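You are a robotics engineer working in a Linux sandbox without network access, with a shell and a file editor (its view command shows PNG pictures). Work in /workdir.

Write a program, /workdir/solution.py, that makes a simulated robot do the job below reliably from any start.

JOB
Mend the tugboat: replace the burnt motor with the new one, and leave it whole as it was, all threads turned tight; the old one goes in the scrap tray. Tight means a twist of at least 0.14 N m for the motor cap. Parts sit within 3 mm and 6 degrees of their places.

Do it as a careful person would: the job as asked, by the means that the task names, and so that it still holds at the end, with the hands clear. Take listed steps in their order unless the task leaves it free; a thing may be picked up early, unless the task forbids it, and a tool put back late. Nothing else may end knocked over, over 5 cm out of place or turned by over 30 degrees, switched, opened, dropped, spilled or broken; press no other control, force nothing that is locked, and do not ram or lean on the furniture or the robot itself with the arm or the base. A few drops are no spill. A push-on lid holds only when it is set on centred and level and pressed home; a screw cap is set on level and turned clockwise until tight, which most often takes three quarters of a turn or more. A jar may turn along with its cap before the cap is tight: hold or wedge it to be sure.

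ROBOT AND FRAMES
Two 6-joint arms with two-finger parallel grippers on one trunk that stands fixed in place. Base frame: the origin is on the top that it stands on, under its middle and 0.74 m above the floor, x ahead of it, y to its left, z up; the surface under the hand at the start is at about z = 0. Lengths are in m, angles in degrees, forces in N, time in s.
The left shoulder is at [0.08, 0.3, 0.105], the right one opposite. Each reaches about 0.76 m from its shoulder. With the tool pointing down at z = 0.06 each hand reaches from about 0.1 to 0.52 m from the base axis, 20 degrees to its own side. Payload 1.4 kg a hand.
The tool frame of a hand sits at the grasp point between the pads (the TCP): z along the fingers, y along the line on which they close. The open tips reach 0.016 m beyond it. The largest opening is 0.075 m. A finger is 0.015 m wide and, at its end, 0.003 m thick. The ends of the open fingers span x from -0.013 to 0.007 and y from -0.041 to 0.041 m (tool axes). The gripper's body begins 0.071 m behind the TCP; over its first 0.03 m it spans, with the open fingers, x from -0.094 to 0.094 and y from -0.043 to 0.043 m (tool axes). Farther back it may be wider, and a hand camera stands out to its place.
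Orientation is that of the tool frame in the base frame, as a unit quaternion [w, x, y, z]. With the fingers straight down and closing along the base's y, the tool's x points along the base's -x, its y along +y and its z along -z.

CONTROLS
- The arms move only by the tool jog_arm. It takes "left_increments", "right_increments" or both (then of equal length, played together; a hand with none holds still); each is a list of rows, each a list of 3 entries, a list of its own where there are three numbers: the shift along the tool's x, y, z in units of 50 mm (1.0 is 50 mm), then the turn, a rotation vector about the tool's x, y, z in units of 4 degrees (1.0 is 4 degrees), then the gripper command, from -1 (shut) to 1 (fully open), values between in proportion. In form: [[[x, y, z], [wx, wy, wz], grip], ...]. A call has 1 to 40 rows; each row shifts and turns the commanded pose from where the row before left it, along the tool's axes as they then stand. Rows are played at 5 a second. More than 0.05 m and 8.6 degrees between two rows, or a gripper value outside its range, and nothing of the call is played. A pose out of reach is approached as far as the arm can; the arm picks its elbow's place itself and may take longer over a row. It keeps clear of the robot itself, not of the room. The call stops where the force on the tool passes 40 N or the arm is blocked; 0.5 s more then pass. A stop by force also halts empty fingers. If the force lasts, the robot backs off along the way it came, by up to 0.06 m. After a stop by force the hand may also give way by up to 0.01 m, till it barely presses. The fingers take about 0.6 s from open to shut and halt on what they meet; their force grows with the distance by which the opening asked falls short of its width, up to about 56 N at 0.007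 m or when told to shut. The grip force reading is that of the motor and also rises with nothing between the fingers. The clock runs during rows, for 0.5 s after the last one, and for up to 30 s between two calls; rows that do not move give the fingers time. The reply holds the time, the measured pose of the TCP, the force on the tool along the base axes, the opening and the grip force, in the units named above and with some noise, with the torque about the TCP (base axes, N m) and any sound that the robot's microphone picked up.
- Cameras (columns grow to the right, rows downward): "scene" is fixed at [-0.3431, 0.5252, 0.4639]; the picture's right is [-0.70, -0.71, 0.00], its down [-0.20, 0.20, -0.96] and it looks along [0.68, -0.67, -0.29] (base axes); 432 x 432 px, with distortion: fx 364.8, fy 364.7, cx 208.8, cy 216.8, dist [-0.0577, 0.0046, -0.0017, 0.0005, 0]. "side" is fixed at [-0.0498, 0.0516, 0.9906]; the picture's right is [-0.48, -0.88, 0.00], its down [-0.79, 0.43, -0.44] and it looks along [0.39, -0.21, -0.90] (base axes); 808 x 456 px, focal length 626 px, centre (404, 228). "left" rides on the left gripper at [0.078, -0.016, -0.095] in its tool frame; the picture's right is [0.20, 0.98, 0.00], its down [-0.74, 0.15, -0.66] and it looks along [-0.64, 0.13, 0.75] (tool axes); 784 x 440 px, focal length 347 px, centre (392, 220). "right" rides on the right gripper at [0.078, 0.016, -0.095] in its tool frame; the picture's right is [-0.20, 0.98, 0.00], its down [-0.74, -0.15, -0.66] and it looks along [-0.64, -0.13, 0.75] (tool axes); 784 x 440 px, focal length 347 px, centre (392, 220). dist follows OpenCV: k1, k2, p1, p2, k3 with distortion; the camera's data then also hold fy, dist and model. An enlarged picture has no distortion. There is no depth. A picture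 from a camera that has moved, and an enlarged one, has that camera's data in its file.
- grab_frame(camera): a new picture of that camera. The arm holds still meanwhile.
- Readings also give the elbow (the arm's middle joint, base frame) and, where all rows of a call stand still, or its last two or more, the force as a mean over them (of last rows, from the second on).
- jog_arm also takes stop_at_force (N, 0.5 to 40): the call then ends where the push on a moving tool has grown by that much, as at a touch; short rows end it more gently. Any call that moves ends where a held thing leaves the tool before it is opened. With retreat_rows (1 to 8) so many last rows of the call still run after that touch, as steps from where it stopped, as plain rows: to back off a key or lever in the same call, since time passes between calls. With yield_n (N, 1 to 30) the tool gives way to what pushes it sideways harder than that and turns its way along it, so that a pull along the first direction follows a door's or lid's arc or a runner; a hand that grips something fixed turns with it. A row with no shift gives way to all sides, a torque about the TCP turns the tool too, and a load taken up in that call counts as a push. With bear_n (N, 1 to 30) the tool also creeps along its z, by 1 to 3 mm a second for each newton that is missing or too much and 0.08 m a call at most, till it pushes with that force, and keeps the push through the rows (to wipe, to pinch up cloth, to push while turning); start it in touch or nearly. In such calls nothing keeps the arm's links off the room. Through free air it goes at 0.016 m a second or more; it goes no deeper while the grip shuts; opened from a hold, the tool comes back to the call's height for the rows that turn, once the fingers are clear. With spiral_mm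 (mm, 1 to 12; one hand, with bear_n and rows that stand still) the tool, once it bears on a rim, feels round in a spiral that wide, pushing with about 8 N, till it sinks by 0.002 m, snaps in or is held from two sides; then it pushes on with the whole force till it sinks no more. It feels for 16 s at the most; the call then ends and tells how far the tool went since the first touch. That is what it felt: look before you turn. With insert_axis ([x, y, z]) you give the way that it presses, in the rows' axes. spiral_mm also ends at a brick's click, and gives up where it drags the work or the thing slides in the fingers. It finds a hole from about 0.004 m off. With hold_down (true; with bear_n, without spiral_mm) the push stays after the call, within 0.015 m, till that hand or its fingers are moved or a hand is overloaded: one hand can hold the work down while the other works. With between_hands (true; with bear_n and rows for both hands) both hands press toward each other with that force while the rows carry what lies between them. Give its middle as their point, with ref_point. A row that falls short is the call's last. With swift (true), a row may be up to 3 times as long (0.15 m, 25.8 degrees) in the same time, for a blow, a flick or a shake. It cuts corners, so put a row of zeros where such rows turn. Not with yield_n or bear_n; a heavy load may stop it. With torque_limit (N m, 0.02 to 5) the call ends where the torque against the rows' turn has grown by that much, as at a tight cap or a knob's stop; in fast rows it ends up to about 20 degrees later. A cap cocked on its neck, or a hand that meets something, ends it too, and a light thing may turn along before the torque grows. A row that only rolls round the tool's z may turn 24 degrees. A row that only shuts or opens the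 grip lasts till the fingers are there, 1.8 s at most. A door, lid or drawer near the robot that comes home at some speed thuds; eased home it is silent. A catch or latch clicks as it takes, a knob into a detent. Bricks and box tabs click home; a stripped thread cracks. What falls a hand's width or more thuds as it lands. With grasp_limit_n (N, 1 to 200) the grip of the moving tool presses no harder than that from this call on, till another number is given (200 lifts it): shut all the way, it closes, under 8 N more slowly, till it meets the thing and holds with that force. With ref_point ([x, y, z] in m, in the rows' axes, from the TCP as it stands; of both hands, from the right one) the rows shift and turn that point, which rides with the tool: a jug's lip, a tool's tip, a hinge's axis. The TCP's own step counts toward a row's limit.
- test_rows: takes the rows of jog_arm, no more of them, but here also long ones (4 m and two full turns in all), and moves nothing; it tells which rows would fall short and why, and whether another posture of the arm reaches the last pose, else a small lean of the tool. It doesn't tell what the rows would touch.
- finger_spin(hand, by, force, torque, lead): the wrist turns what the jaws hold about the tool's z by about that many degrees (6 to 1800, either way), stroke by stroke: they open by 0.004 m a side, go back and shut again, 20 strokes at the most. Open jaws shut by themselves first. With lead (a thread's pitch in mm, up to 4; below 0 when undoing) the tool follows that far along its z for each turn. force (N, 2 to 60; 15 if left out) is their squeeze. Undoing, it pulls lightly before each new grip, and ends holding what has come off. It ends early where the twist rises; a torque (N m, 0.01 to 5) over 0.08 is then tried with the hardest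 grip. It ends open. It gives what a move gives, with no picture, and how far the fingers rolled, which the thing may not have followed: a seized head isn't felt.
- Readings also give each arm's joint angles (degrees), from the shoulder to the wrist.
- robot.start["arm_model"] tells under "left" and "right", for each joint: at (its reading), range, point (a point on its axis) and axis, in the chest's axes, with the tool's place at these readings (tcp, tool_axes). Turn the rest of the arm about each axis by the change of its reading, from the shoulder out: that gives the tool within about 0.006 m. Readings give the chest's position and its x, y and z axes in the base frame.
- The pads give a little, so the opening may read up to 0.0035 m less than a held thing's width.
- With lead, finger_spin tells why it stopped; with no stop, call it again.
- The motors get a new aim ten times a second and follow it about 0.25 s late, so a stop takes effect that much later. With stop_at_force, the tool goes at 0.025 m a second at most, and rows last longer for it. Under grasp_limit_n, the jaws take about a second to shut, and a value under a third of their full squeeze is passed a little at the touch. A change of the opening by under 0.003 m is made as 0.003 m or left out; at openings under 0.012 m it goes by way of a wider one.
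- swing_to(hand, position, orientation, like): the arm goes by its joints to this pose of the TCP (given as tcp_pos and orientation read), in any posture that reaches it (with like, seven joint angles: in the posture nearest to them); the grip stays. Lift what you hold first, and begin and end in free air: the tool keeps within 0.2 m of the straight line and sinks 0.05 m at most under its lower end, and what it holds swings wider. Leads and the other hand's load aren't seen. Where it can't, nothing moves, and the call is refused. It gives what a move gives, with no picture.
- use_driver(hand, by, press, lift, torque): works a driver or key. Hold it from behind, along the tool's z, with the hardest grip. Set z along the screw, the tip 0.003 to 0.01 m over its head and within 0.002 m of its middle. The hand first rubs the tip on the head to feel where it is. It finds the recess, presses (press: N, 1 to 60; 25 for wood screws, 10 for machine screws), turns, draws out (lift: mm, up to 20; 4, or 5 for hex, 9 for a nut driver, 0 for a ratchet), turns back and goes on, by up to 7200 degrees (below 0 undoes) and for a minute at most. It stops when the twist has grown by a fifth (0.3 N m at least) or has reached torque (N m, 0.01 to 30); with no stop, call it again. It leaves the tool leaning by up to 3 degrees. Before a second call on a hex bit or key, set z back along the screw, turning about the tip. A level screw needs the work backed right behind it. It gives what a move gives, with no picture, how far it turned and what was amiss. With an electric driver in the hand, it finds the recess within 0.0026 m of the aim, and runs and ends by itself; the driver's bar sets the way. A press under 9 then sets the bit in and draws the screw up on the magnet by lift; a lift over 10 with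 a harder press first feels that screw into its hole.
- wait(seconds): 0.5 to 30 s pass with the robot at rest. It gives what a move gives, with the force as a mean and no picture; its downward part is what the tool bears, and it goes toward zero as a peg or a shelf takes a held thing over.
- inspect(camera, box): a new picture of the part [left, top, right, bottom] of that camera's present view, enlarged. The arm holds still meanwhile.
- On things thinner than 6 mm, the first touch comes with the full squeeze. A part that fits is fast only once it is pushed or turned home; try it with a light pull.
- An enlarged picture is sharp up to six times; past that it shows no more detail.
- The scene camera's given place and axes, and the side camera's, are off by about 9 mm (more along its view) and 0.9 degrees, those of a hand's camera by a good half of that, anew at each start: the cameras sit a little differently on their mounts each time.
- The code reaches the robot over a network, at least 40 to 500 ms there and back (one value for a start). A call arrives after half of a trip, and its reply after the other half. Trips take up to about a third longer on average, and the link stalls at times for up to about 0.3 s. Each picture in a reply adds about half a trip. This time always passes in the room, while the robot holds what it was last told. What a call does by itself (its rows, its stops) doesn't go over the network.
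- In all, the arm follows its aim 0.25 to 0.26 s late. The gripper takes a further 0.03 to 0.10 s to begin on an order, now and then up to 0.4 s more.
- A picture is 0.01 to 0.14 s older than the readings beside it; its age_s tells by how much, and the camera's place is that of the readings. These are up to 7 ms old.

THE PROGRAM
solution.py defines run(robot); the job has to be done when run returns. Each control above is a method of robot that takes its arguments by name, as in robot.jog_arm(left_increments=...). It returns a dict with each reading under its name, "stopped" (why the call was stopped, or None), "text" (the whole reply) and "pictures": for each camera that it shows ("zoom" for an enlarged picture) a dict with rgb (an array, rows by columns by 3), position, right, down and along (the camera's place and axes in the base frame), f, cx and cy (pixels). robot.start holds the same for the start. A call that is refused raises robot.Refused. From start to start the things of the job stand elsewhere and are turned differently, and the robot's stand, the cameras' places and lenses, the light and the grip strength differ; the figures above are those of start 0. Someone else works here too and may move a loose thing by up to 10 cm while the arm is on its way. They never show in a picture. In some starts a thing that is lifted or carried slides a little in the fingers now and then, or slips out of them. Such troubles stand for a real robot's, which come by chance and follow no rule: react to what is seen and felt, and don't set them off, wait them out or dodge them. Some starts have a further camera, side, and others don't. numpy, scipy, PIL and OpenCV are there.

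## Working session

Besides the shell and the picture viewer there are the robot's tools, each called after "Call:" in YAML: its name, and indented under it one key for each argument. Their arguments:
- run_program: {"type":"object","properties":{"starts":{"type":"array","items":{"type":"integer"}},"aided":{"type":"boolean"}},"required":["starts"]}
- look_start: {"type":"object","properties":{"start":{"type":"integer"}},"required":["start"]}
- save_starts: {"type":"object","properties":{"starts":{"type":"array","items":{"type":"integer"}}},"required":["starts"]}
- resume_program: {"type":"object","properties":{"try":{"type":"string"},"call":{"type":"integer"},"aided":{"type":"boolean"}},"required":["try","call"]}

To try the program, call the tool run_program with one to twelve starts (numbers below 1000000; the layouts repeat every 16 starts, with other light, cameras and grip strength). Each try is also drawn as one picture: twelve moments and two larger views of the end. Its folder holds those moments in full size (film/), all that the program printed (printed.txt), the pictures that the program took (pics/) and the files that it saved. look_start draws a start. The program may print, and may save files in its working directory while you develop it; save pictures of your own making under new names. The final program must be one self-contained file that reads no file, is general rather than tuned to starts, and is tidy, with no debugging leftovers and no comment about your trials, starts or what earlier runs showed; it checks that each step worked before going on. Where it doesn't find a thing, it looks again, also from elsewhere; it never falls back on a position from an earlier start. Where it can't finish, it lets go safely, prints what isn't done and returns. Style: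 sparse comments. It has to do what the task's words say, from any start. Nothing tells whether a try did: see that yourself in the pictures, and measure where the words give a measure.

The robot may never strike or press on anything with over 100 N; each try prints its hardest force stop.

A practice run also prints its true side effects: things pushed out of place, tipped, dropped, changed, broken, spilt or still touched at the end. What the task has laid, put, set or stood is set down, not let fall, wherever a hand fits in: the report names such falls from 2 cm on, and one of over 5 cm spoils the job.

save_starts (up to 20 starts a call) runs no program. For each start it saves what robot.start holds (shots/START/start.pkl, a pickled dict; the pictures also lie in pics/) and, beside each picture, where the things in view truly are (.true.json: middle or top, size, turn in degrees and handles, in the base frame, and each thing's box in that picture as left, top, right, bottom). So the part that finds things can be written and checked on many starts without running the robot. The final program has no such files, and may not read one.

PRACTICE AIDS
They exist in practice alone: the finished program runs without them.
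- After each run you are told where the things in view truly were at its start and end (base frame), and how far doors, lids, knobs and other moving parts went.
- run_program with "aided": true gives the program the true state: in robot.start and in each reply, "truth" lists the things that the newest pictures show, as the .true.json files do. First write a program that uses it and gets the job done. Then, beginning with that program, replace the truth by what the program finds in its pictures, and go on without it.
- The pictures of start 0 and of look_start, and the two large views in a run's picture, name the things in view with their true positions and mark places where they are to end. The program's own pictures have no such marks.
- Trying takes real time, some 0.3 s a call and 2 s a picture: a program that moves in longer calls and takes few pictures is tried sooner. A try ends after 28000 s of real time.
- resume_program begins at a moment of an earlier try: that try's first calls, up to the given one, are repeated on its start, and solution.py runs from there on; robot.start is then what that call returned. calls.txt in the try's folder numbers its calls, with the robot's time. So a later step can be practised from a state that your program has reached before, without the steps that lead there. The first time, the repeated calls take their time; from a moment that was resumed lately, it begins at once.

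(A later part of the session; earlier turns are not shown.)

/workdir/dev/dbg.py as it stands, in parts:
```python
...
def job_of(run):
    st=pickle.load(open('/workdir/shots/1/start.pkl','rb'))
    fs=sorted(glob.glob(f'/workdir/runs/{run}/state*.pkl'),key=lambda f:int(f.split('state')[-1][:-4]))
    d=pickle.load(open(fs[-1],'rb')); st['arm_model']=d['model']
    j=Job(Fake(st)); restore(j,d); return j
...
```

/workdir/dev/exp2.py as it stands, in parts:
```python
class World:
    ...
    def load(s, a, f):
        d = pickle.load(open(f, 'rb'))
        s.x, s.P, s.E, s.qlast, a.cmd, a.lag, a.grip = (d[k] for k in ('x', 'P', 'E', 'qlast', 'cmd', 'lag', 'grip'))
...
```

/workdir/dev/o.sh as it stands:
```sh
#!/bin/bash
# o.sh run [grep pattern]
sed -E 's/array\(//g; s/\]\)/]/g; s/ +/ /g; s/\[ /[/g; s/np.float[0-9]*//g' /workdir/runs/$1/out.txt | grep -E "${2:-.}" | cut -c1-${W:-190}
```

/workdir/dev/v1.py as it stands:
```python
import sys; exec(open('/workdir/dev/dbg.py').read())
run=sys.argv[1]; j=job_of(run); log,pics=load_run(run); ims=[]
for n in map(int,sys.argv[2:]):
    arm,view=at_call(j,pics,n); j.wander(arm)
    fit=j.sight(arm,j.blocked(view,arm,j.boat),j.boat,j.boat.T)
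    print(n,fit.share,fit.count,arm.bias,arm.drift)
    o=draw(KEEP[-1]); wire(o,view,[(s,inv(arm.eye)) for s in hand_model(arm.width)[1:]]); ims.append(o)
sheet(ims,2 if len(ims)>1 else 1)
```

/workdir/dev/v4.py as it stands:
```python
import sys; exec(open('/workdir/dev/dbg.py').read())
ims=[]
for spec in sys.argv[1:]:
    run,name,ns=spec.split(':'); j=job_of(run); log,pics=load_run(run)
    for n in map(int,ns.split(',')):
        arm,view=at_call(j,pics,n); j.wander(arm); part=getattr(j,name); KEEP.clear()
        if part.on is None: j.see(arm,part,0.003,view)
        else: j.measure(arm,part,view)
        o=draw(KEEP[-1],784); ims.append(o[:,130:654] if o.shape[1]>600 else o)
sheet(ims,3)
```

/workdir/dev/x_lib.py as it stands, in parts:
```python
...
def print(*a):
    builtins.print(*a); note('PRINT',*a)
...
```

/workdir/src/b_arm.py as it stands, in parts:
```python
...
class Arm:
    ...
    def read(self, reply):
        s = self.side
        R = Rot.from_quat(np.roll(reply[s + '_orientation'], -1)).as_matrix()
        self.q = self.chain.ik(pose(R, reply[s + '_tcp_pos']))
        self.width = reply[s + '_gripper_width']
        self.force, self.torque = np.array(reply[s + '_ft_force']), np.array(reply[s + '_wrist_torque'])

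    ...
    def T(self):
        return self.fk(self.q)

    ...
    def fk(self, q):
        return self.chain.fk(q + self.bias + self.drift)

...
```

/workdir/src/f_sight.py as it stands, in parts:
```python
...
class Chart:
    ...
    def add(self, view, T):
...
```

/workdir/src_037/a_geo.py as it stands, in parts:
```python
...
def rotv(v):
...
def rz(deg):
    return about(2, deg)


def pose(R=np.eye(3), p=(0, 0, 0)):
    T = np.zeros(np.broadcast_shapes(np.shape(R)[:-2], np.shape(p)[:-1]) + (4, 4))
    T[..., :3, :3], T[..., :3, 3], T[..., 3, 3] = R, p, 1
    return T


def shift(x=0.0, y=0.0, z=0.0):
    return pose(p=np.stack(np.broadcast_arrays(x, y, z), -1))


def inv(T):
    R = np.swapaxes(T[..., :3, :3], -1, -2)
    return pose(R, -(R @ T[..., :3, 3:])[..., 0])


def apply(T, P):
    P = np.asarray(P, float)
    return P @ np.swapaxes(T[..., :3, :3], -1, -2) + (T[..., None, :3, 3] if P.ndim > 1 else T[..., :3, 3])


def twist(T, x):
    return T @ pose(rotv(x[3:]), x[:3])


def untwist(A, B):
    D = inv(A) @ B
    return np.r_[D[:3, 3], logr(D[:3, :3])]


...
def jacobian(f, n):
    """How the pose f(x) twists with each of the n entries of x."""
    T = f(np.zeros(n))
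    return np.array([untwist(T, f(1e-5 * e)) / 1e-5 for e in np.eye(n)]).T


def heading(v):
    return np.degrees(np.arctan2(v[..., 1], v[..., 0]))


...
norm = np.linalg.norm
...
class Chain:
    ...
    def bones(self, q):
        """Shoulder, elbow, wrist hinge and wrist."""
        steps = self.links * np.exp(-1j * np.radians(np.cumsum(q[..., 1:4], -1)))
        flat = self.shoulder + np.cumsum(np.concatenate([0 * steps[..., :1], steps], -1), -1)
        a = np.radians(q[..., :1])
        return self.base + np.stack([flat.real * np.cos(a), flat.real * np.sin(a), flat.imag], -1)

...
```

```bash
cd /workdir/dev; cat > k3.py <<'E'
import sys; exec(open('/workdir/dev/dbg.py').read()); QUIET=True
W=np.array([0,0,0.06])
def feats(ch,q):
    b=ch.bones(q); r=norm((b-ch.base)[:,:2],axis=1); t=norm((ch.fk(q)[:3,3]-ch.base)[:2]); g=0.5*(t+r[3])
    F=np.zeros((6,3)); F[1,0]=(0.4*r[1]+0.3*r[2]+0.3*g-r[0])/0.2; F[2,1]=(0.5*g+0.5*r[2]-r[1])/0.2; F[3,2]=(g-r[2])/0.1
    return F
N=18+3+12
def model(j,s,B0,x):
    ch=j.arms[s['arm']].chain; i=6*s['arm']; F=feats(ch,s['q'])
    f=lambda y: inv(ch.fk(s['q']+x[i:i+6]+F@x[18:21]+y[:6])@twist(s['eye'],x[21+i:27+i]+y[12:]))@pose(rotv(x[15:18]+y[9:12])@B0[:3,:3],B0[:3,3]+x[12:15]+y[6:9])
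    J=jacobian(f,18); M=np.zeros((6,N)); M[:,i:i+6]=J[:,:6]; M[:,12:18]=J[:,6:12]; M[:,18:21]=J[:,:6]@F; M[:,21+i:27+i]=J[:,12:]
    return f(np.zeros(18)),M,J[:,:6]
def batch(j,S,B0,sig,x0,D=0.3):
    n=len(S); x=x0.copy()
    for it in range(3):
        o=[model(j,s,B0,x) for s in S]; Jq=[a[2] for a in o]
        R=np.zeros((6*n,6*n))
        for a in range(n):
            for b in range(n):
                if S[a]['arm']==S[b]['arm']:
                    k=np.exp(-norm((S[a]['q']-S[b]['q'])*[1,1,1,1,1,0.3])/40)*D**2+(a==b)*0.1**2
                    R[6*a:6*a+6,6*b:6*b+6]=k*Jq[a]@Jq[b].T
            R[6*a:6*a+6,6*a:6*a+6]+=np.linalg.inv(S[a]['L']/4+np.eye(6)*10)
        J=np.concatenate([a[1] for a in o]); r=np.concatenate([untwist(a[0],s['T']) for a,s in zip(o,S)]); Ri=np.linalg.inv(R)
        P=np.diag(1/np.square(sig))
        H=J.T@Ri@J+P; x=x+np.linalg.solve(H,J.T@Ri@r-P@(x-x0))
    return x,np.linalg.inv(H),r@Ri@r/len(r)
runs=[]
for f in sorted(glob.glob('/workdir/runs/*/boats.pkl')):
    run=f.split('/')[-2]; S=pickle.load(open(f,'rb'))
    if len(S)<10: continue
    j=job_of(run); B=j.boat.T; runs.append((run,j,S,pose(rz(heading(B[:3,0])),B[:3,3]*[1,1,0])))
BO=[0.3,0.3,1e-4,8e-4,8e-4,1]
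if __name__=='__main__':
  X=[]
  for run,j,S,B0 in runs:
    x,C,chi=batch(j,S,B0,[2.0]*12+BO+[3]*3+([0.003]*3+[0.006]*3)*2,np.zeros(N)); X.append(x)
    print(run[4:],np.round(x[:12],1),'sag',np.round(x[18:21],1),np.round(np.sqrt(np.diag(C))[18:21],1),np.round(x[21:24]*1e3),np.round(x[27:30]*1e3),round(chi,2))
  print(np.mean(X,0)[:12],np.std(X,0)[:12],np.mean(X,0)[18:21],np.std(X,0)[18:21],np.mean(X,0)[21:]*1e3,np.std(X,0)[21:]*1e3,sep='\n')
E
OMP_NUM_THREADS=1 python3 k3.py | sed -E 's/ +/ /g'
```

```text
start35 [-0. 0.1 0.4 1.4 0.3 -2. -0.5 0.6 -0.5 1.8 -1.1 1.2] sag [ 0.2 -0.5 0.6] [0.5 0.6 0.5] [0. 1. 0.] [ 0. 0. -1.] 0.22
start38 [-1. 0.2 -0.6 -0.8 0.7 3.2 -0.7 0.3 -0.9 -2.1 -1.4 1.5] sag [ 0. 0.5 -0.2] [0.5 0.6 0.5] [ 0. 2. -0.] [ 1. 2. -1.] 0.13
start39 [ 0.1 -1.7 -0.8 -2. 1.9 -1.4 1.2 0.6 -0.7 -0.4 2. -2.5] sag [0.3 0.1 0.3] [0.6 0.7 0.5] [-0. -0. 1.] [-0. 1. -1.] 0.22
start48 [-1. 0.1 -0.2 1.3 -1.3 -2. 0.4 -0.8 0.2 0.6 0.2 -1.8] sag [0.5 0.1 0.8] [0.7 0.4 0.5] [ 0. 1. -1.] [ 0. 1. -1.] 0.43
start49 [-0.7 -0.9 0.3 0.7 0.9 -0.6 -0.7 -0.7 -0.1 -0.9 -1.7 0.1] sag [1.3 0.1 0.4] [0.8 0.5 0.5] [ 0. 1. -1.] [ 1. -1. 1.] 0.24
start52 [-1. 0.2 0. 3.8 0.1 -3.5 -1.1 -0.2 -0. 2.5 -1.8 -3.3] sag [ 0.4 -0.2 0.6] [0.4 0.5 0.4] [-0. 0. -0.] [-1. 0. -1.] 0.27
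start53 [-1.5 -0.4 -1.4 -1.4 0.5 -0.5 -0.9 -0.1 -1.1 -4.2 -1.8 -7. ] sag [ 0.3 0.3 -0.1] [0.5 0.8 0.5] [ 1. 0. -0.] [-0. 1. -1.] 0.17
start56 [ 1.4 -0. 0.2 1.3 3.3 -1.9 1.8 -0.6 1.5 4.3 0.4 -3.6] sag [ 0.5 -0.2 0.5] [0.6 0.4 0.5] [-2. 2. -3.] [-1. 2. -1.] 0.22
start58 [ 0.7 -0.7 -0.6 0.2 1.6 -1. -0.1 -0.4 -0.1 0.6 -0.7 -2.1] sag [ 0.5 -0. 0.4] [0.4 0.5 0.3] [-0. 0. -0.] [-0. 1. -0.] 0.17
start64 [-0.7 -0.9 0. 1. -1.3 -1.5 0.1 -1.3 -0. 0.5 0.3 -2.5] sag [1. 0.4 1. ] [0.5 0.4 0.6] [-0. 1. -1.] [-1. 0. -1.] 0.21
start66 [ 0.4 1.1 -1.5 0.7 0.5 -2.4 -0.4 -0.4 0. 0.1 -1. 1.7] sag [ 1.1 -0.4 -0.3] [1.9 0.5 0.6] [-1. 2. -1.] [ 0. 1. -0.] 0.16
start68 [-1. 0. 0.2 3.5 0.2 -3.3 -1.1 -0.4 0.1 2.2 -1.8 -3.3] sag [0.4 0. 1.1] [0.4 0.6 0.7] [ 0. 1. -0.] [-1. 1. -0.] 0.14
start73 [-1.6 1.3 -1. 2.5 -0. 3.7 -0.6 -0.6 -0.3 -0.1 -1.6 1.2] sag [0.6 0.3 0.3] [0.6 0.7 0.5] [ 0. -1. -2.] [ 0. 1. -0.] 0.14
start75 [-1.2 -0.4 0.1 0.9 -0.2 -1.1 -1.3 0.2 -1.1 -0.4 -1.4 0.6] sag [0.4 0.1 0.5] [0.4 0.5 0.5] [-0. 1. -1.] [-0. 1. -1.] 0.12
start76 [ 1.5 0.5 -2.3 -1. 0.9 1.2 2.3 -0.6 -0.6 1.7 1. 1.8] sag [ 0.9 -0.2 0.4] [0.5 0.6 0.5] [ 0. 1. -1.] [ 0. -1. 0.] 0.23
start77 [ 0. 0.1 -0.2 1.8 0.7 -0.8 -0.6 0.6 -0.7 1.5 -1.3 2.8] sag [0.1 0.2 0.5] [0.5 0.6 0.5] [ 1. 0. -1.] [ 0. 1. -1.] 0.16
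start78 [-0.2 -0.6 0.2 1. -0.1 0.3 -0.5 0.1 -0.7 2.7 -3.5 -2.1] sag [0.4 0.4 1.1] [0.5 0.5 0.5] [-0. 1. -1.] [-0. 1. 0.] 0.2
start80 [ 0.1 0.1 0.3 1.4 -1.2 -1.1 0.5 -1.8 1.2 2.8 -0.4 -2.1] sag [-0.1 0. -1.3] [0.6 0.4 0.4] [-0. 1. -1.] [ 3. -4. -3.] 0.52
start81 [-0.6 0.3 -0.5 1.1 0.9 -0.9 -1.2 -0.3 -1.1 0.1 -2.6 -0.9] sag [0.4 0. 0.1] [0.9 0.5 0.7] [ 0. 0. -1.] [-0. -2. -1.] 0.25
start83 [ 0.1 0.1 -1.1 1.7 0.2 -2.8 -0.3 -0.8 0.1 1.3 -1.1 1.1] sag [0.6 0.2 0.5] [0.4 0.6 0.6] [-1. 1. -2.] [ 1. 0. -1.] 0.17
start85 [-1.1 0. -1.3 -2.3 0.3 0.1 -0.4 -0.3 -0.6 -4.4 -1.8 -6.2] sag [ 0.4 0.2 -0. ] [0.5 0.7 0.5] [ 1. 1. -0.] [-0. 1. -2.] 0.15
start86 [-1.1 -0. -0.2 -0.7 0.7 2.9 -0.9 0.2 -0.7 -2.2 -1.5 1.7] sag [ 0.2 0.1 -0. ] [0.6 0.7 0.6] [ 0. 1. -1.] [ 1. 1. -2.] 0.13
start87 [ 1.1 -1. -0.3 -4.2 1.5 -1.2 2.2 0.1 -0.8 -0.3 2.1 -2.5] sag [0.6 0.4 0.2] [0.5 0.5 0.4] [ 0. 2. -1.] [-0. 1. -1.] 0.2
start88 [ 2. -0.6 -0.3 0.8 3.3 -1.5 1.6 -0.7 1.1 3.9 0.4 -3.6] sag [0.4 0.7 1.5] [0.6 0.5 0.7] [-0. 1. -1.] [-2. 3. -2.] 0.16
start90 [ 0.3 0.2 -0.7 0.1 1.1 -1.4 0.4 -0.1 -0.1 0.4 -0.8 -2.4] sag [ 0.4 -0.1 0.5] [0.4 0.4 0.3] [0. 0. 0.] [-0. 1. -1.] 0.14
start95 [ 1.2 0.5 -2.2 -1.4 -0.6 -4.7 1.7 -0.5 -0.2 1.1 0.3 0.7] sag [ 0.6 -0.2 0.5] [0.4 0.6 0.5] [-1. -1. -2.] [ 0. -1. -0.] 0.2
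start98 [-0.8 2. -1.7 2. -0.1 -4. -0.4 0.2 0. 0.1 -0.7 1.6] sag [ 0.1 -0.3 -0.7] [0.4 0.4 0.5] [-3. 3. -2.] [0. 2. 1.] 0.49
[-0.16 -0.02 -0.55 0.5 0.55 -1.05 0.01 -0.3 -0.22 0.49 -0.78 -1.11]
[0.97 0.74 0.76 1.75 1.11 1.99 1.07 0.56 0.65 2.05 1.28 2.51]
[0.45 0.08 0.34]
[0.3 0.27 0.55]
[-0.2 0.89 -0.87 -0.76 0.37 -0.26 -0.02 0.48 -0.8 -0.46 0.76 -0.08]
[0.86 0.86 0.8 1.79 1.17 1.51 0.78 1.27 0.82 2.26 1.59 1.36]
```

```bash
cd /workdir/dev; cat > k4.py <<'E'
__name__='x'
exec(open('/workdir/dev/k3.py').read())
def ev(name,sig,x0,D=0.3):
    rows=[]
    for run,j,S,B0 in runs:
        done=set()
        for k,s in enumerate(S):
            if norm(apply(s['T'],W))<0.2 and s['arm'] not in done and k:
                done.add(s['arm']); x,C,_=batch(j,S[:k],B0,sig,x0,D); T,M,_=model(j,s,B0,x)
                cam=j.arms[s['arm']].chain.fk(s['q'])@s['eye']
                rows.append(cam[:3,:3]@(apply(s['T'],W)-apply(T,W))*1e3)
    rows=np.array(rows); n=np.sort(norm(rows,axis=1))
    print(name,'mean',rows.mean(0),'sd',rows.std(0),'rms',np.sqrt((n**2).mean()).round(1),'top',n[-5:].round())
Z=np.zeros(N); e0=[1e-6]*12; e1=([0.001]*3+[0.002]*3)*2
pr=[1.2,0.9,0.9,2.2,1.5,2.5]*2
sag=Z.copy(); sag[18:21]=0.45,0.08,0.35
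ev('2deg',[2.0]*12+BO+[1e-6]*3+e0,Z)
ev('prior',pr+BO+[1e-6]*3+e0,Z)
ev('prior D.5',pr+BO+[1e-6]*3+e0,Z,0.5)
ev('prior+eye',pr+BO+[1e-6]*3+e1,Z)
ev('prior+sag',pr+BO+[1e-6]*3+e0,sag)
ev('prior+sag+eye',pr+BO+[1e-6]*3+e1,sag)
ev('tight',[1.2,0.6,0.6,2.2,1.5,2.5]*2+BO+[1e-6]*3+e0,Z)
E
OMP_NUM_THREADS=1 python3 k4.py | sed -E 's/ +/ /g'
```

```text
2deg mean [1.51 0.7 3. ] sd [2.88 3.63 5.52] rms 8.0 top [13. 14. 15. 16. 28.]
prior mean [1.48 0.33 2.46] sd [2.94 3.47 3.7 ] rms 6.5 top [11. 11. 12. 14. 17.]
prior D.5 mean [1.21 0.37 2.25] sd [2.76 3.39 3.38] rms 6.1 top [10. 10. 11. 14. 15.]
prior+eye mean [1.29 0.39 2.47] sd [3.03 3.41 3.59] rms 6.4 top [11. 11. 12. 14. 17.]
prior+sag mean [ 1.41 0.27 -0.2 ] sd [2.82 3.4 2.89] rms 5.5 top [10. 11. 11. 11. 12.]
prior+sag+eye mean [ 1.2 0.35 -0.21] sd [2.91 3.38 2.79] rms 5.4 top [10. 11. 11. 12. 12.]
tight mean [1.45 0.23 2.02] sd [2.88 3.69 2.88] rms 6.0 top [11. 11. 12. 13. 13.]
```

```bash
cd /workdir/dev; cat > k5.py <<'E'
__name__='x'
exec(open('/workdir/dev/k3.py').read())
def ekf(j,S,pr,D=0.3,jit=0.1,double=False,relin=False,defl=1,b0=np.zeros(6),loose=0.02,rng=np.random.default_rng(0)):
    P=np.diag(np.r_[np.square(pr),[D*D]*6,np.square(pr),[D*D]*6,np.zeros(6)]); x=np.r_[b0,np.zeros(6),b0,np.zeros(6)]; last=[S[0]['q']]*2; B=None; out=[]; done=set()
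    for k,s in enumerate(S):
        a=s['arm']; ch=j.arms[a].chain; i=12*a+np.arange(6,12)
        kept=np.exp(-norm((s['q']-last[a])*[1,1,1,1,1,0.3])/40); last[a]=s['q']
        P[i]*=kept; P[:,i]*=kept; P[i,i]+=D*D*(1-kept**2)+jit**2; x[i]*=kept
        for rep in range(2 if k==0 and double else 1):
            q=s['q']+x[12*a:12*a+6]+x[i]
            if B is None:
                cam=ch.fk(q)@s['eye']; T=cam@s['T']; m=apply(T,[0,0,0.05]); ray=m-cam[:3,3]; p=cam[:3,3]+ray*(0.05-cam[2,3])/ray[2]
                B=pose(rz(heading(T[:3,0])+rng.uniform(-10,10)),p*[1,1,0]); P[24:,24:]=np.diag(np.square([loose,loose,1e-4,8e-4,8e-4,0.2]))
            pick=np.zeros((12,30)); pick[:6,12*a:12*a+12]=np.tile(np.eye(6),2); pick[6:,24:]=np.eye(6)
            moved=lambda y: pose(rotv(y[9:])@B[:3,:3],B[:3,3]+y[6:9])
            seen=lambda y: inv(ch.fk(q+y[:6])@s['eye'])@moved(y)
            J=jacobian(seen,12)@pick; sp=J@P@J.T
            e=(ch.fk(q)@s['eye'])[:3,:3]@(apply(s['T'],W)-apply(seen(np.zeros(12)),W))
            if k and rep==0:
                first=norm(apply(s['T'],W))<0.2 and a not in done
                Jw=jacobian(lambda y: twist(s['T'],y)@shift(*W),6)[:3]
                out.append((*e*1e3,first,np.sqrt(np.linalg.eigvalsh(Jw@sp@Jw.T)[-1])*1e3,norm(apply(s['T'],W))<0.2))
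                if first: done.add(a)
            R=np.linalg.inv(s['L']/defl+np.eye(6)*10); d=np.zeros(30)
            for it in range(3):
                if relin and it: y=pick@d; J=jacobian(lambda z: seen(y+z),12)@pick; sp=J@P@J.T
                K=P@J.T@np.linalg.inv(sp+R); d=K@(untwist(seen(pick@d),s['T'])+J@d)
            P=P-K@J@P; P=(P+P.T)/2; x=x+d[:24]; B=moved(pick@d)
    return np.array(out)
def ev(name,**kw):
    o=np.concatenate([ekf(j,S,**kw) for _,j,S,_ in runs]); f=o[o[:,3]>0]; r=o[(o[:,3]==0)&(o[:,5]>0)]
    n=np.sort(norm(f[:,:3],axis=1)); m=np.sort(norm(r[:,:3],axis=1)); z=np.sort(norm(o[:,:3],axis=1)/o[:,4])
    print(name,'mean',f[:,:3].mean(0).round(1),'rms',np.sqrt((n**2).mean()).round(1),'top',n[-4:].round(),'| rest',np.sqrt((m**2).mean()).round(2),m[-4:].round(),'| z',z[-4:].round(1),flush=True)
pr=[1.2,0.8,0.8,2.2,1.5,2.5]
ev('now',pr=[2]*6,double=True)
ev('single',pr=[2]*6)
ev('single relin',pr=[2]*6,relin=True)
ev('prior double',pr=pr,double=True)
ev('prior',pr=pr)
ev('prior relin',pr=pr,relin=True)
ev('prior D.5',pr=pr,D=0.5)
ev('prior D.5 double',pr=pr,D=0.5,double=True)
ev('prior D.5 b0',pr=pr,D=0.5,b0=np.array([0,0.5,-0.5,0.5,0,0]))
ev('prior D.5 jit.2',pr=pr,D=0.5,jit=0.2)
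E
OMP_NUM_THREADS=1 python3 k5.py | sed -E 's/ +/ /g'
```

```text
now mean [1. 1.2 3.3] rms 9.9 top [17. 17. 20. 40.] | rest 1.25 [5. 5. 5. 5.] | z [2.7 3.3 3.4 6.4]
single mean [1.3 0.3 3.5] rms 9.1 top [17. 17. 20. 29.] | rest 1.24 [5. 5. 5. 5.] | z [2.7 3.1 3.3 3.4]
single relin mean [1.3 0.3 3.4] rms 9.1 top [17. 17. 20. 30.] | rest 1.24 [4. 5. 5. 5.] | z [2.6 3.2 3.4 3.4]
prior double mean [1.3 0.5 3.1] rms 8.0 top [12. 16. 16. 27.] | rest 1.23 [4. 4. 5. 6.] | z [2.8 3.3 3.6 4.6]
prior mean [ 1.5 -0.1 3. ] rms 7.5 top [13. 13. 16. 19.] | rest 1.22 [4. 4. 5. 6.] | z [2.8 2.8 3.2 3.5]
prior relin mean [ 1.5 -0. 3. ] rms 7.4 top [13. 14. 16. 19.] | rest 1.22 [4. 4. 5. 6.] | z [2.7 2.8 3.2 3.5]
prior D.5 mean [1.2 0. 2.7] rms 6.9 top [12. 12. 15. 16.] | rest 1.24 [4. 5. 5. 6.] | z [1.9 1.9 2.2 2.3]
prior D.5 double mean [1. 0.6 2.8] rms 7.3 top [11. 14. 16. 23.] | rest 1.26 [4. 5. 5. 6.] | z [1.9 2.2 2.3 2.9]
prior D.5 b0 mean [ 0.7 -0.1 1.6] rms 6.1 top [10. 11. 14. 14.] | rest 1.25 [5. 5. 5. 6.] | z [1.7 1.9 2. 2.3]
prior D.5 jit.2 mean [1.1 0.1 2.6] rms 6.8 top [11. 12. 15. 16.] | rest 1.25 [4. 5. 5. 6.] | z [1.8 1.9 2.1 2.2]
```

```bash
cd /workdir; W=200 dev/o.sh 040_start87 | awk -F'[][]' '$2>=244 && $2<=275' | cut -c1-150; python3 dev/v4.py 040_start87:cap:257,263,275,319; cp /tmp/a.png /tmp/b.png;  python3 dev/v1.py 040_start87 262 274
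```

```text
[245] measure cap 0.69 110 [1.5 -0.3 -0.8 -5.1 -54.6 -1.2] TRUE 245 [0.151, 0.101, 0.049] 1 [0.035, 0.064]
[245] target cap 1.0 [311.23 41.95 55.97]
[247] see boat 0.91 458 [-0.6 -1.7 -1.4 -3.1 0.5 -2.1]
[248] measure cap 0.67 106 [-0.1 0.1 0. -14.8 -7.6 -4.5] TRUE 248 [0.298, 0.039, 0.108] 3 [0.092, 0.124]
[250] see boat 0.9 477 [-0.2 -0.4 0.1 -0.2 -2. 0.6]
[251] measure cap 0.64 101 [0.1 -0. -0.3 11.6 27. -1.4] TRUE 251 [0.3, 0.041, 0.094] 3 [0.078, 0.11]
[251] steer cap [-2.35 0.01 1.71] 1.6
[253] see boat 0.9 498 [0.6 -0.4 0.1 0.6 -0.4 0.2]
[254] measure cap 0.67 104 [-0.3 0.1 0.4 0.4 -10.1 -2.9] TRUE 254 [0.296, 0.041, 0.086] 2 [0.071, 0.102]
[254] steer cap [1.13 0.01 -2.66] 0.5
[256] see boat 0.89 493 [0.2 -0.3 -0.2 -0.3 0.3 -2.9]
[257] measure cap 0.65 103 [0.1 -0. -0.1 -1.7 3.8 -1.6] TRUE 257 [0.297, 0.042, 0.085] 2 [0.069, 0.1]
[257] steer cap [0.51 -1.3 -0.99] 0.3
[259] see boat 0.91 506 [-0.4 0.3 -0.3 -0.6 1.1 2.1]
[260] measure cap 0.7 109 [-0. 0.1 -0.1 15.4 21.1 1.6] TRUE 260 [0.296, 0.039, 0.081] 3 [0.065, 0.097]
[260] insert cap [0. 0.] [2.22 -1.46] 11.9 [0.6 -0.2 6.3] TRUE 260 [0.296, 0.039, 0.081] 3 [0.065, 0.097]
[262] see boat 0.89 507 [-0.2 -0. -0.1 -0. -0.1 0.6]
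[263] measure cap 0.61 102 [1. -0.3 -1.1 2.9 34.9 -1.7] TRUE 263 [0.297, 0.04, 0.077] 0 [0.062, 0.091]
[263] insert cap [-1.55 1.02] [2.44 -0.8 ] 8.5 [0. -1.4 4.3] TRUE 263 [0.297, 0.04, 0.077] 0 [0.062, 0.091]
[265] see boat 0.89 505 [0.3 -0.4 -0.2 -0.1 0.4 -1.5]
[266] measure cap 0.7 114 [0.2 -0.1 -0.3 1.4 7.2 -1.6] TRUE 266 [0.297, 0.04, 0.077] 0 [0.062, 0.091]
[266] insert cap lowered 8.8 [3.2 -0.6 9.8] TRUE 266 [0.297, 0.04, 0.077] 0 [0.062, 0.091]
[268] see boat 0.86 480 [-0.5 0.3 0.1 -0.3 0.4 1.1]
[269] measure cap 0.65 107 [0.3 -0.3 -0.5 -5.3 59.2 -1.8] TRUE 269 [0.297, 0.04, 0.077] 0 [0.062, 0.091]
[269] insert cap [-2.41 1.3 ] [3.58 -1.14] 9.4 [0. -0.8 6.1] TRUE 269 [0.297, 0.04, 0.077] 0 [0.062, 0.091]
[271] see boat 0.84 477 [-0.2 0.2 -0. 0.3 -0.1 0.8]
[272] measure cap 0.59 110 [0.6 -0.2 -0.4 -22.7 33. -2.4] TRUE 272 [0.297, 0.04, 0.077] 0 [0.062, 0.091]
[272] insert cap [-3.31 1.64] [3.92 -1.66] 9.8 [0.6 -4.1 8.1] TRUE 272 [0.297, 0.04, 0.077] 0 [0.062, 0.091]
[274] see boat 0.85 476 [-0.6 0.3 0.1 0.5 0.6 -0.2]
[275] measure cap 0.63 121 [0.4 -0.1 -0.3 -22.4 -4.6 -1.8] TRUE 275 [0.297, 0.04, 0.077] 0 [0.062, 0.091]
[275] insert cap [-4.21 2.14] [3.87 -1.76] 10.0 [3. -4.4 7.2] TRUE 275 [0.297, 0.04, 0.077] 0 [0.062, 0.091]
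measure cap 0.65 103 [ 0.1 -0.  -0.1 -1.7  3.8 -1.6]
measure cap 0.61 102 [ 1.  -0.3 -1.1  2.9 34.9 -1.7]
measure cap 0.63 121 [  0.4  -0.1  -0.3 -22.4  -4.6  -1.8]
measure cap 0.64 121 [-0.2 -0.2  0.4  0.1 17.9 -2.9]
262 0.8910369068541301 507 [ 2.6   0.85 -0.75  0.04  2.09 -2.07] [ 0.05  0.09 -0.36  0.13 -0.15  0.01]
274 0.8497316636851521 475 [ 2.59  0.85 -0.75  0.04  2.09 -2.07] [-0.03  0.11 -0.38  0.13 -0.1  -0.02]
```

View /tmp/b.png

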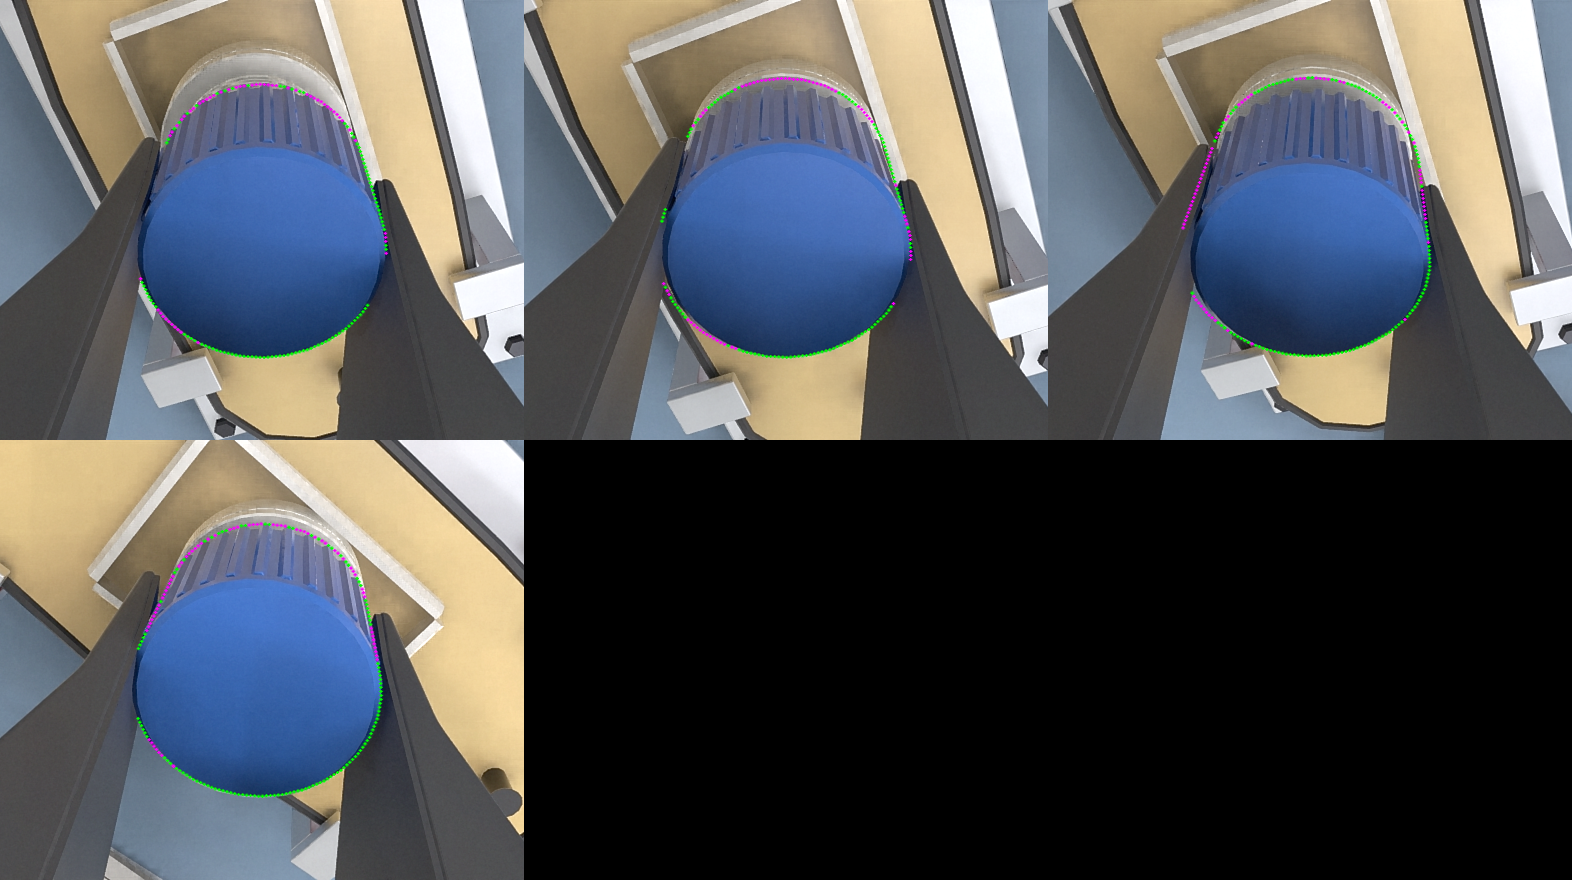

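View /tmp/a.png

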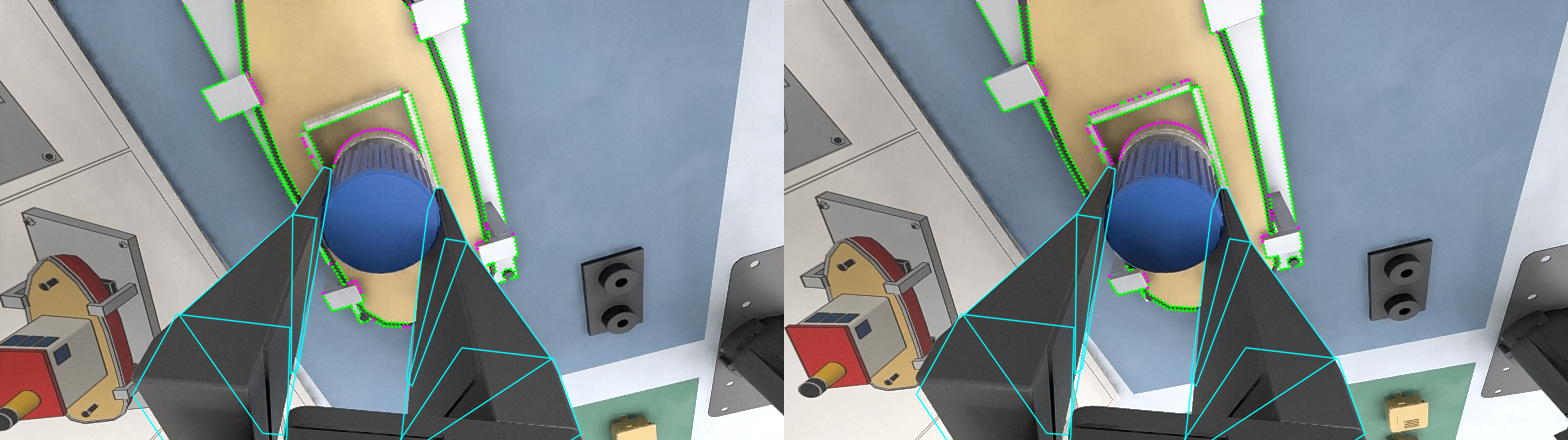

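```bash
cd /workdir; for r in runs/037* runs/040*; do echo "$(basename $r): $(W=200 dev/o.sh $(basename $r) 'insert cap|seated cap' | sed -E 's/insert cap (\[[^]]*\] )?//; s/\[[^]]*\] TRUE [0-9]+ \[[^,]*, [^,]*, ([0-9.]*)\] ([0-9]+).*/T\1/' | head -7 | tr '\n' ';' | cut -c1-330)"; done; cat dev/w2.py
```

```text
037_start64: [280] [0.44 -0.79] 6.6 T0.077;[283] lowered 6.2 T0.077;[287] seated cap T0.077;[385] seated cap 0.6671173232853032 TRUE 385 [0.297, -0.16, 0.071] 0 [0.056, 0.085];
037_start66: [202] [0.73 0.74] 11.5 T0.082;[205] [-0.45 0.09] 6.3 T0.077;[208] lowered 6.9 T0.077;[212] seated cap T0.077;[313] seated cap 0.49781722270254847 TRUE 313 [0.217, 0.132, 0.071] 0 [0.056, 0.085];
037_start68: [257] [1.39 -0.06] 13.6 T0.084;[260] [0.53 1.23] 11.6 T0.082;[263] [0.5 1.26] 10.9 T0.081;[266] [0.67 0.87] 11.0 T0.081;[269] [-0.61 -0.45] 6.4 T0.077;[272] lowered 6.4 T0.077;[276] seated cap T0.077;
037_start73: [219] [0.18 0.57] 10.8 T0.081;[222] [0.31 0.81] 10.5 T0.081;[225] [0.72 0.81] 10.4 T0.08;[228] [0.77 0.86] 10.8 T0.081;[231] [-0.25 -0.59] 7.4 T0.077;[234] lowered 6.5 T0.077;[238] seated cap T0.077;
037_start75: [286] [0.3 0.14] 7.8 T0.078;[289] lowered 6.2 T0.077;[293] seated cap T0.077;[402] seated cap 0.45406942999005884 TRUE 402 [0.397, -0.01, 0.071] 0 [0.056, 0.085];
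037_start76: [232] [-0.86 -0.5 ] 6.6 T0.077;[235] lowered 6.5 T0.077;[239] seated cap T0.077;[364] seated cap 0.5776396296791053 TRUE 364 [0.397, 0.09, 0.071] 0 [0.056, 0.085];
037_start77: [293] [1.97 0.32] 10.7 T0.081;[296] [-0.62 -0.46] 6.6 T0.077;[299] lowered 6.5 T0.077;[303] seated cap T0.077;[410] seated cap 0.6616114185347342 TRUE 410 [0.397, 0.09, 0.071] 0 [0.056, 0.085];
037_start78: [216] [-1.28 0.38] 10.2 T0.08;[219] [0.44 -0.17] 6.3 T0.077;[222] lowered 6.3 T0.077;[226] seated cap T0.077;[324] seated cap 0.5836521793740335 TRUE 324 [0.297, -0.11, 0.071] 0 [0.056, 0.085];
040_start80: [238] [-0.71 -0.49] 6.8 T0.077;[241] lowered 6.7 T0.077;[245] seated cap T0.077;[352] seated cap 0.9026147026148166 TRUE 352 [0.297, -0.16, 0.071] 0 [0.056, 0.085];
040_start81: [239] [0.52 -0.04] 8.1 T0.078;[242] lowered 6.2 T0.077;[246] seated cap T0.077;[356] seated cap 0.7492462836408975 TRUE 356 [0.297, -0.11, 0.071] 0 [0.056, 0.085];
040_start83: [217] [-0.93 -0.76] 6.7 T0.077;[220] lowered 6.6 T0.077;[224] seated cap T0.077;[331] seated cap 0.6586703667492908 TRUE 331 [0.397, 0.09, 0.071] 0 [0.056, 0.085];
040_start85: [244] [-0.53 -0.85] 6.5 T0.077;[247] lowered 6.4 T0.077;[251] seated cap T0.077;[368] seated cap 0.48810145951920514 TRUE 368 [0.347, 0.04, 0.071] 0 [0.056, 0.085];
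040_start86: [284] [0.27 -0.35] 7.9 T0.078;[287] lowered 7.5 T0.077;[291] seated cap T0.077;[411] seated cap 0.9250578553795727 TRUE 411 [0.297, -0.01, 0.071] 0 [0.056, 0.085];
040_start87: [260] [2.22 -1.46] 11.9 T0.081;[263] [2.44 -0.8 ] 8.5 T0.077;[266] lowered 8.8 T0.077;[269] [3.58 -1.14] 9.4 T0.077;[272] [3.92 -1.66] 9.8 T0.077;[275] [3.87 -1.76] 10.0 T0.077;[278] [4.04 -1.91] 10.1 T0.077;
040_start88: [272] [-0.26 0.19] 7.2 T0.078;[275] lowered 8.5 T0.078;[278] [2.63 -1.06] 8.6 T0.077;[281] lowered 7.6 T0.077;[284] [1.19 -0.04] 6.8 T0.077;[287] lowered 6.1 T0.077;[291] seated cap T0.077;
040_start90: [412] [-0.01 -0.32] 9.4 T0.077;[415] [-0.8 -0.18] 6.5 T0.077;[418] lowered 6.5 T0.077;[422] seated cap T0.077;[550] seated cap 0.5641151976251285 TRUE 550 [0.347, 0.04, 0.071] 0 [0.056, 0.085];
040_start95: [286] [1.26 -0.28] 10.9 T0.081;[289] [0.97 0.05] 11.0 T0.081;[292] [0.74 0.23] 11.1 T0.081;[295] [-0.55 -0.35] 6.4 T0.077;[298] lowered 6.4 T0.077;[302] seated cap T0.077;[430] seated cap 0.5767955588295501 TRUE 430 [0.397, 0.09, 0.071] 0 [0.056, 0.085];
040_start98: 
# replay of the in-hand measurements against the truth
import sys,re; exec(open('/workdir/dev/dbg.py').read()); QUIET=True
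NAMES={'new':('new motor',0.0176),'old':('burnt motor',0.0176),'cap':('motor cap',0.0145),'cabin':('boat cabin',0.036)}
def carries(run,name):
    j=job_of(run); log,pics=load_run(run); part=getattr(j,name); k=j.things.index(part)
    txt=open(f'/workdir/runs/{run}/out.txt').read()
    ns=[int(n) for n in re.findall(r'\[(\d+)\] measure '+part.name,txt)]
    by={l['n']:l for l in log}; out=[]; last=None
    for n in ns:
        on=by[n]['state']['things'][k][0]
        if on is not None and on>=6:
            if last is None or n-last>6 : out.append([])
            out[-1].append(n); last=n
        else: last=None
    return j,log,pics,by,part,out
def bench(run,name,verbose=True):
    j,log,pics,by,part,cs=carries(run,name); tn,zc=NAMES[name]; res=[]
    for c in cs:
        local=None; row=[]
        for n in c:
            arm,view=at_call(j,pics,n); j.wander(arm)
            if local is None: local=part.local; part.gripped=local; first=True
            part.local=local; ok=j.measure(arm,part,view); local=part.local
            t=[t for t in by[n]['r'].get('truth',[]) if t['name']==tn]
            fit=KEEP[-1][0] if KEEP else None
            if t:
                t=t[0]; T=inv(pose(j.boat.T[:3,:3]))@part.T
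                tilt=np.degrees(np.arccos(np.clip(T[2,2],-1,1)))
                z=apply(inv(j.boat.T)@part.T,[0,0,zc])[2]
                near=norm(part.place[:2]-j.boat.T[:2,3])<0.02
                row.append((n,ok,tilt-t['tilt'],(z-t['centre'][2])*1e3,near))
        res+=row
        if verbose: print(run,name,' '.join(f'{n}{"" if ok else "X"}:{a:.0f}/{z:.0f}' for n,ok,a,z,near in row[:14]))
    return res
if __name__=='__main__':
    allr=[]
    for run in sys.argv[2:]: allr+=bench(run,sys.argv[1])
    A=np.array(allr,float); A=A[A[:,4]>0]
    print('n',len(A),'ok',A[:,1].mean().round(3),'tilt rms',np.sqrt((A[:,2]**2).mean()).round(2),'z rms',np.sqrt((A[:,3]**2).mean()).round(2),'>3deg',(abs(A[:,2])>3).sum(),'>2.5mm',(abs(A[:,3])>2.5).sum())
```

```bash
cd /workdir; python3 dev/v4.py 040_start88:cap:275,278 040_start86:cap:287 040_start90:cap:412 037_start73:cap:231 040_start81:cap:242 >/dev/null
```

```text
(no output)
```

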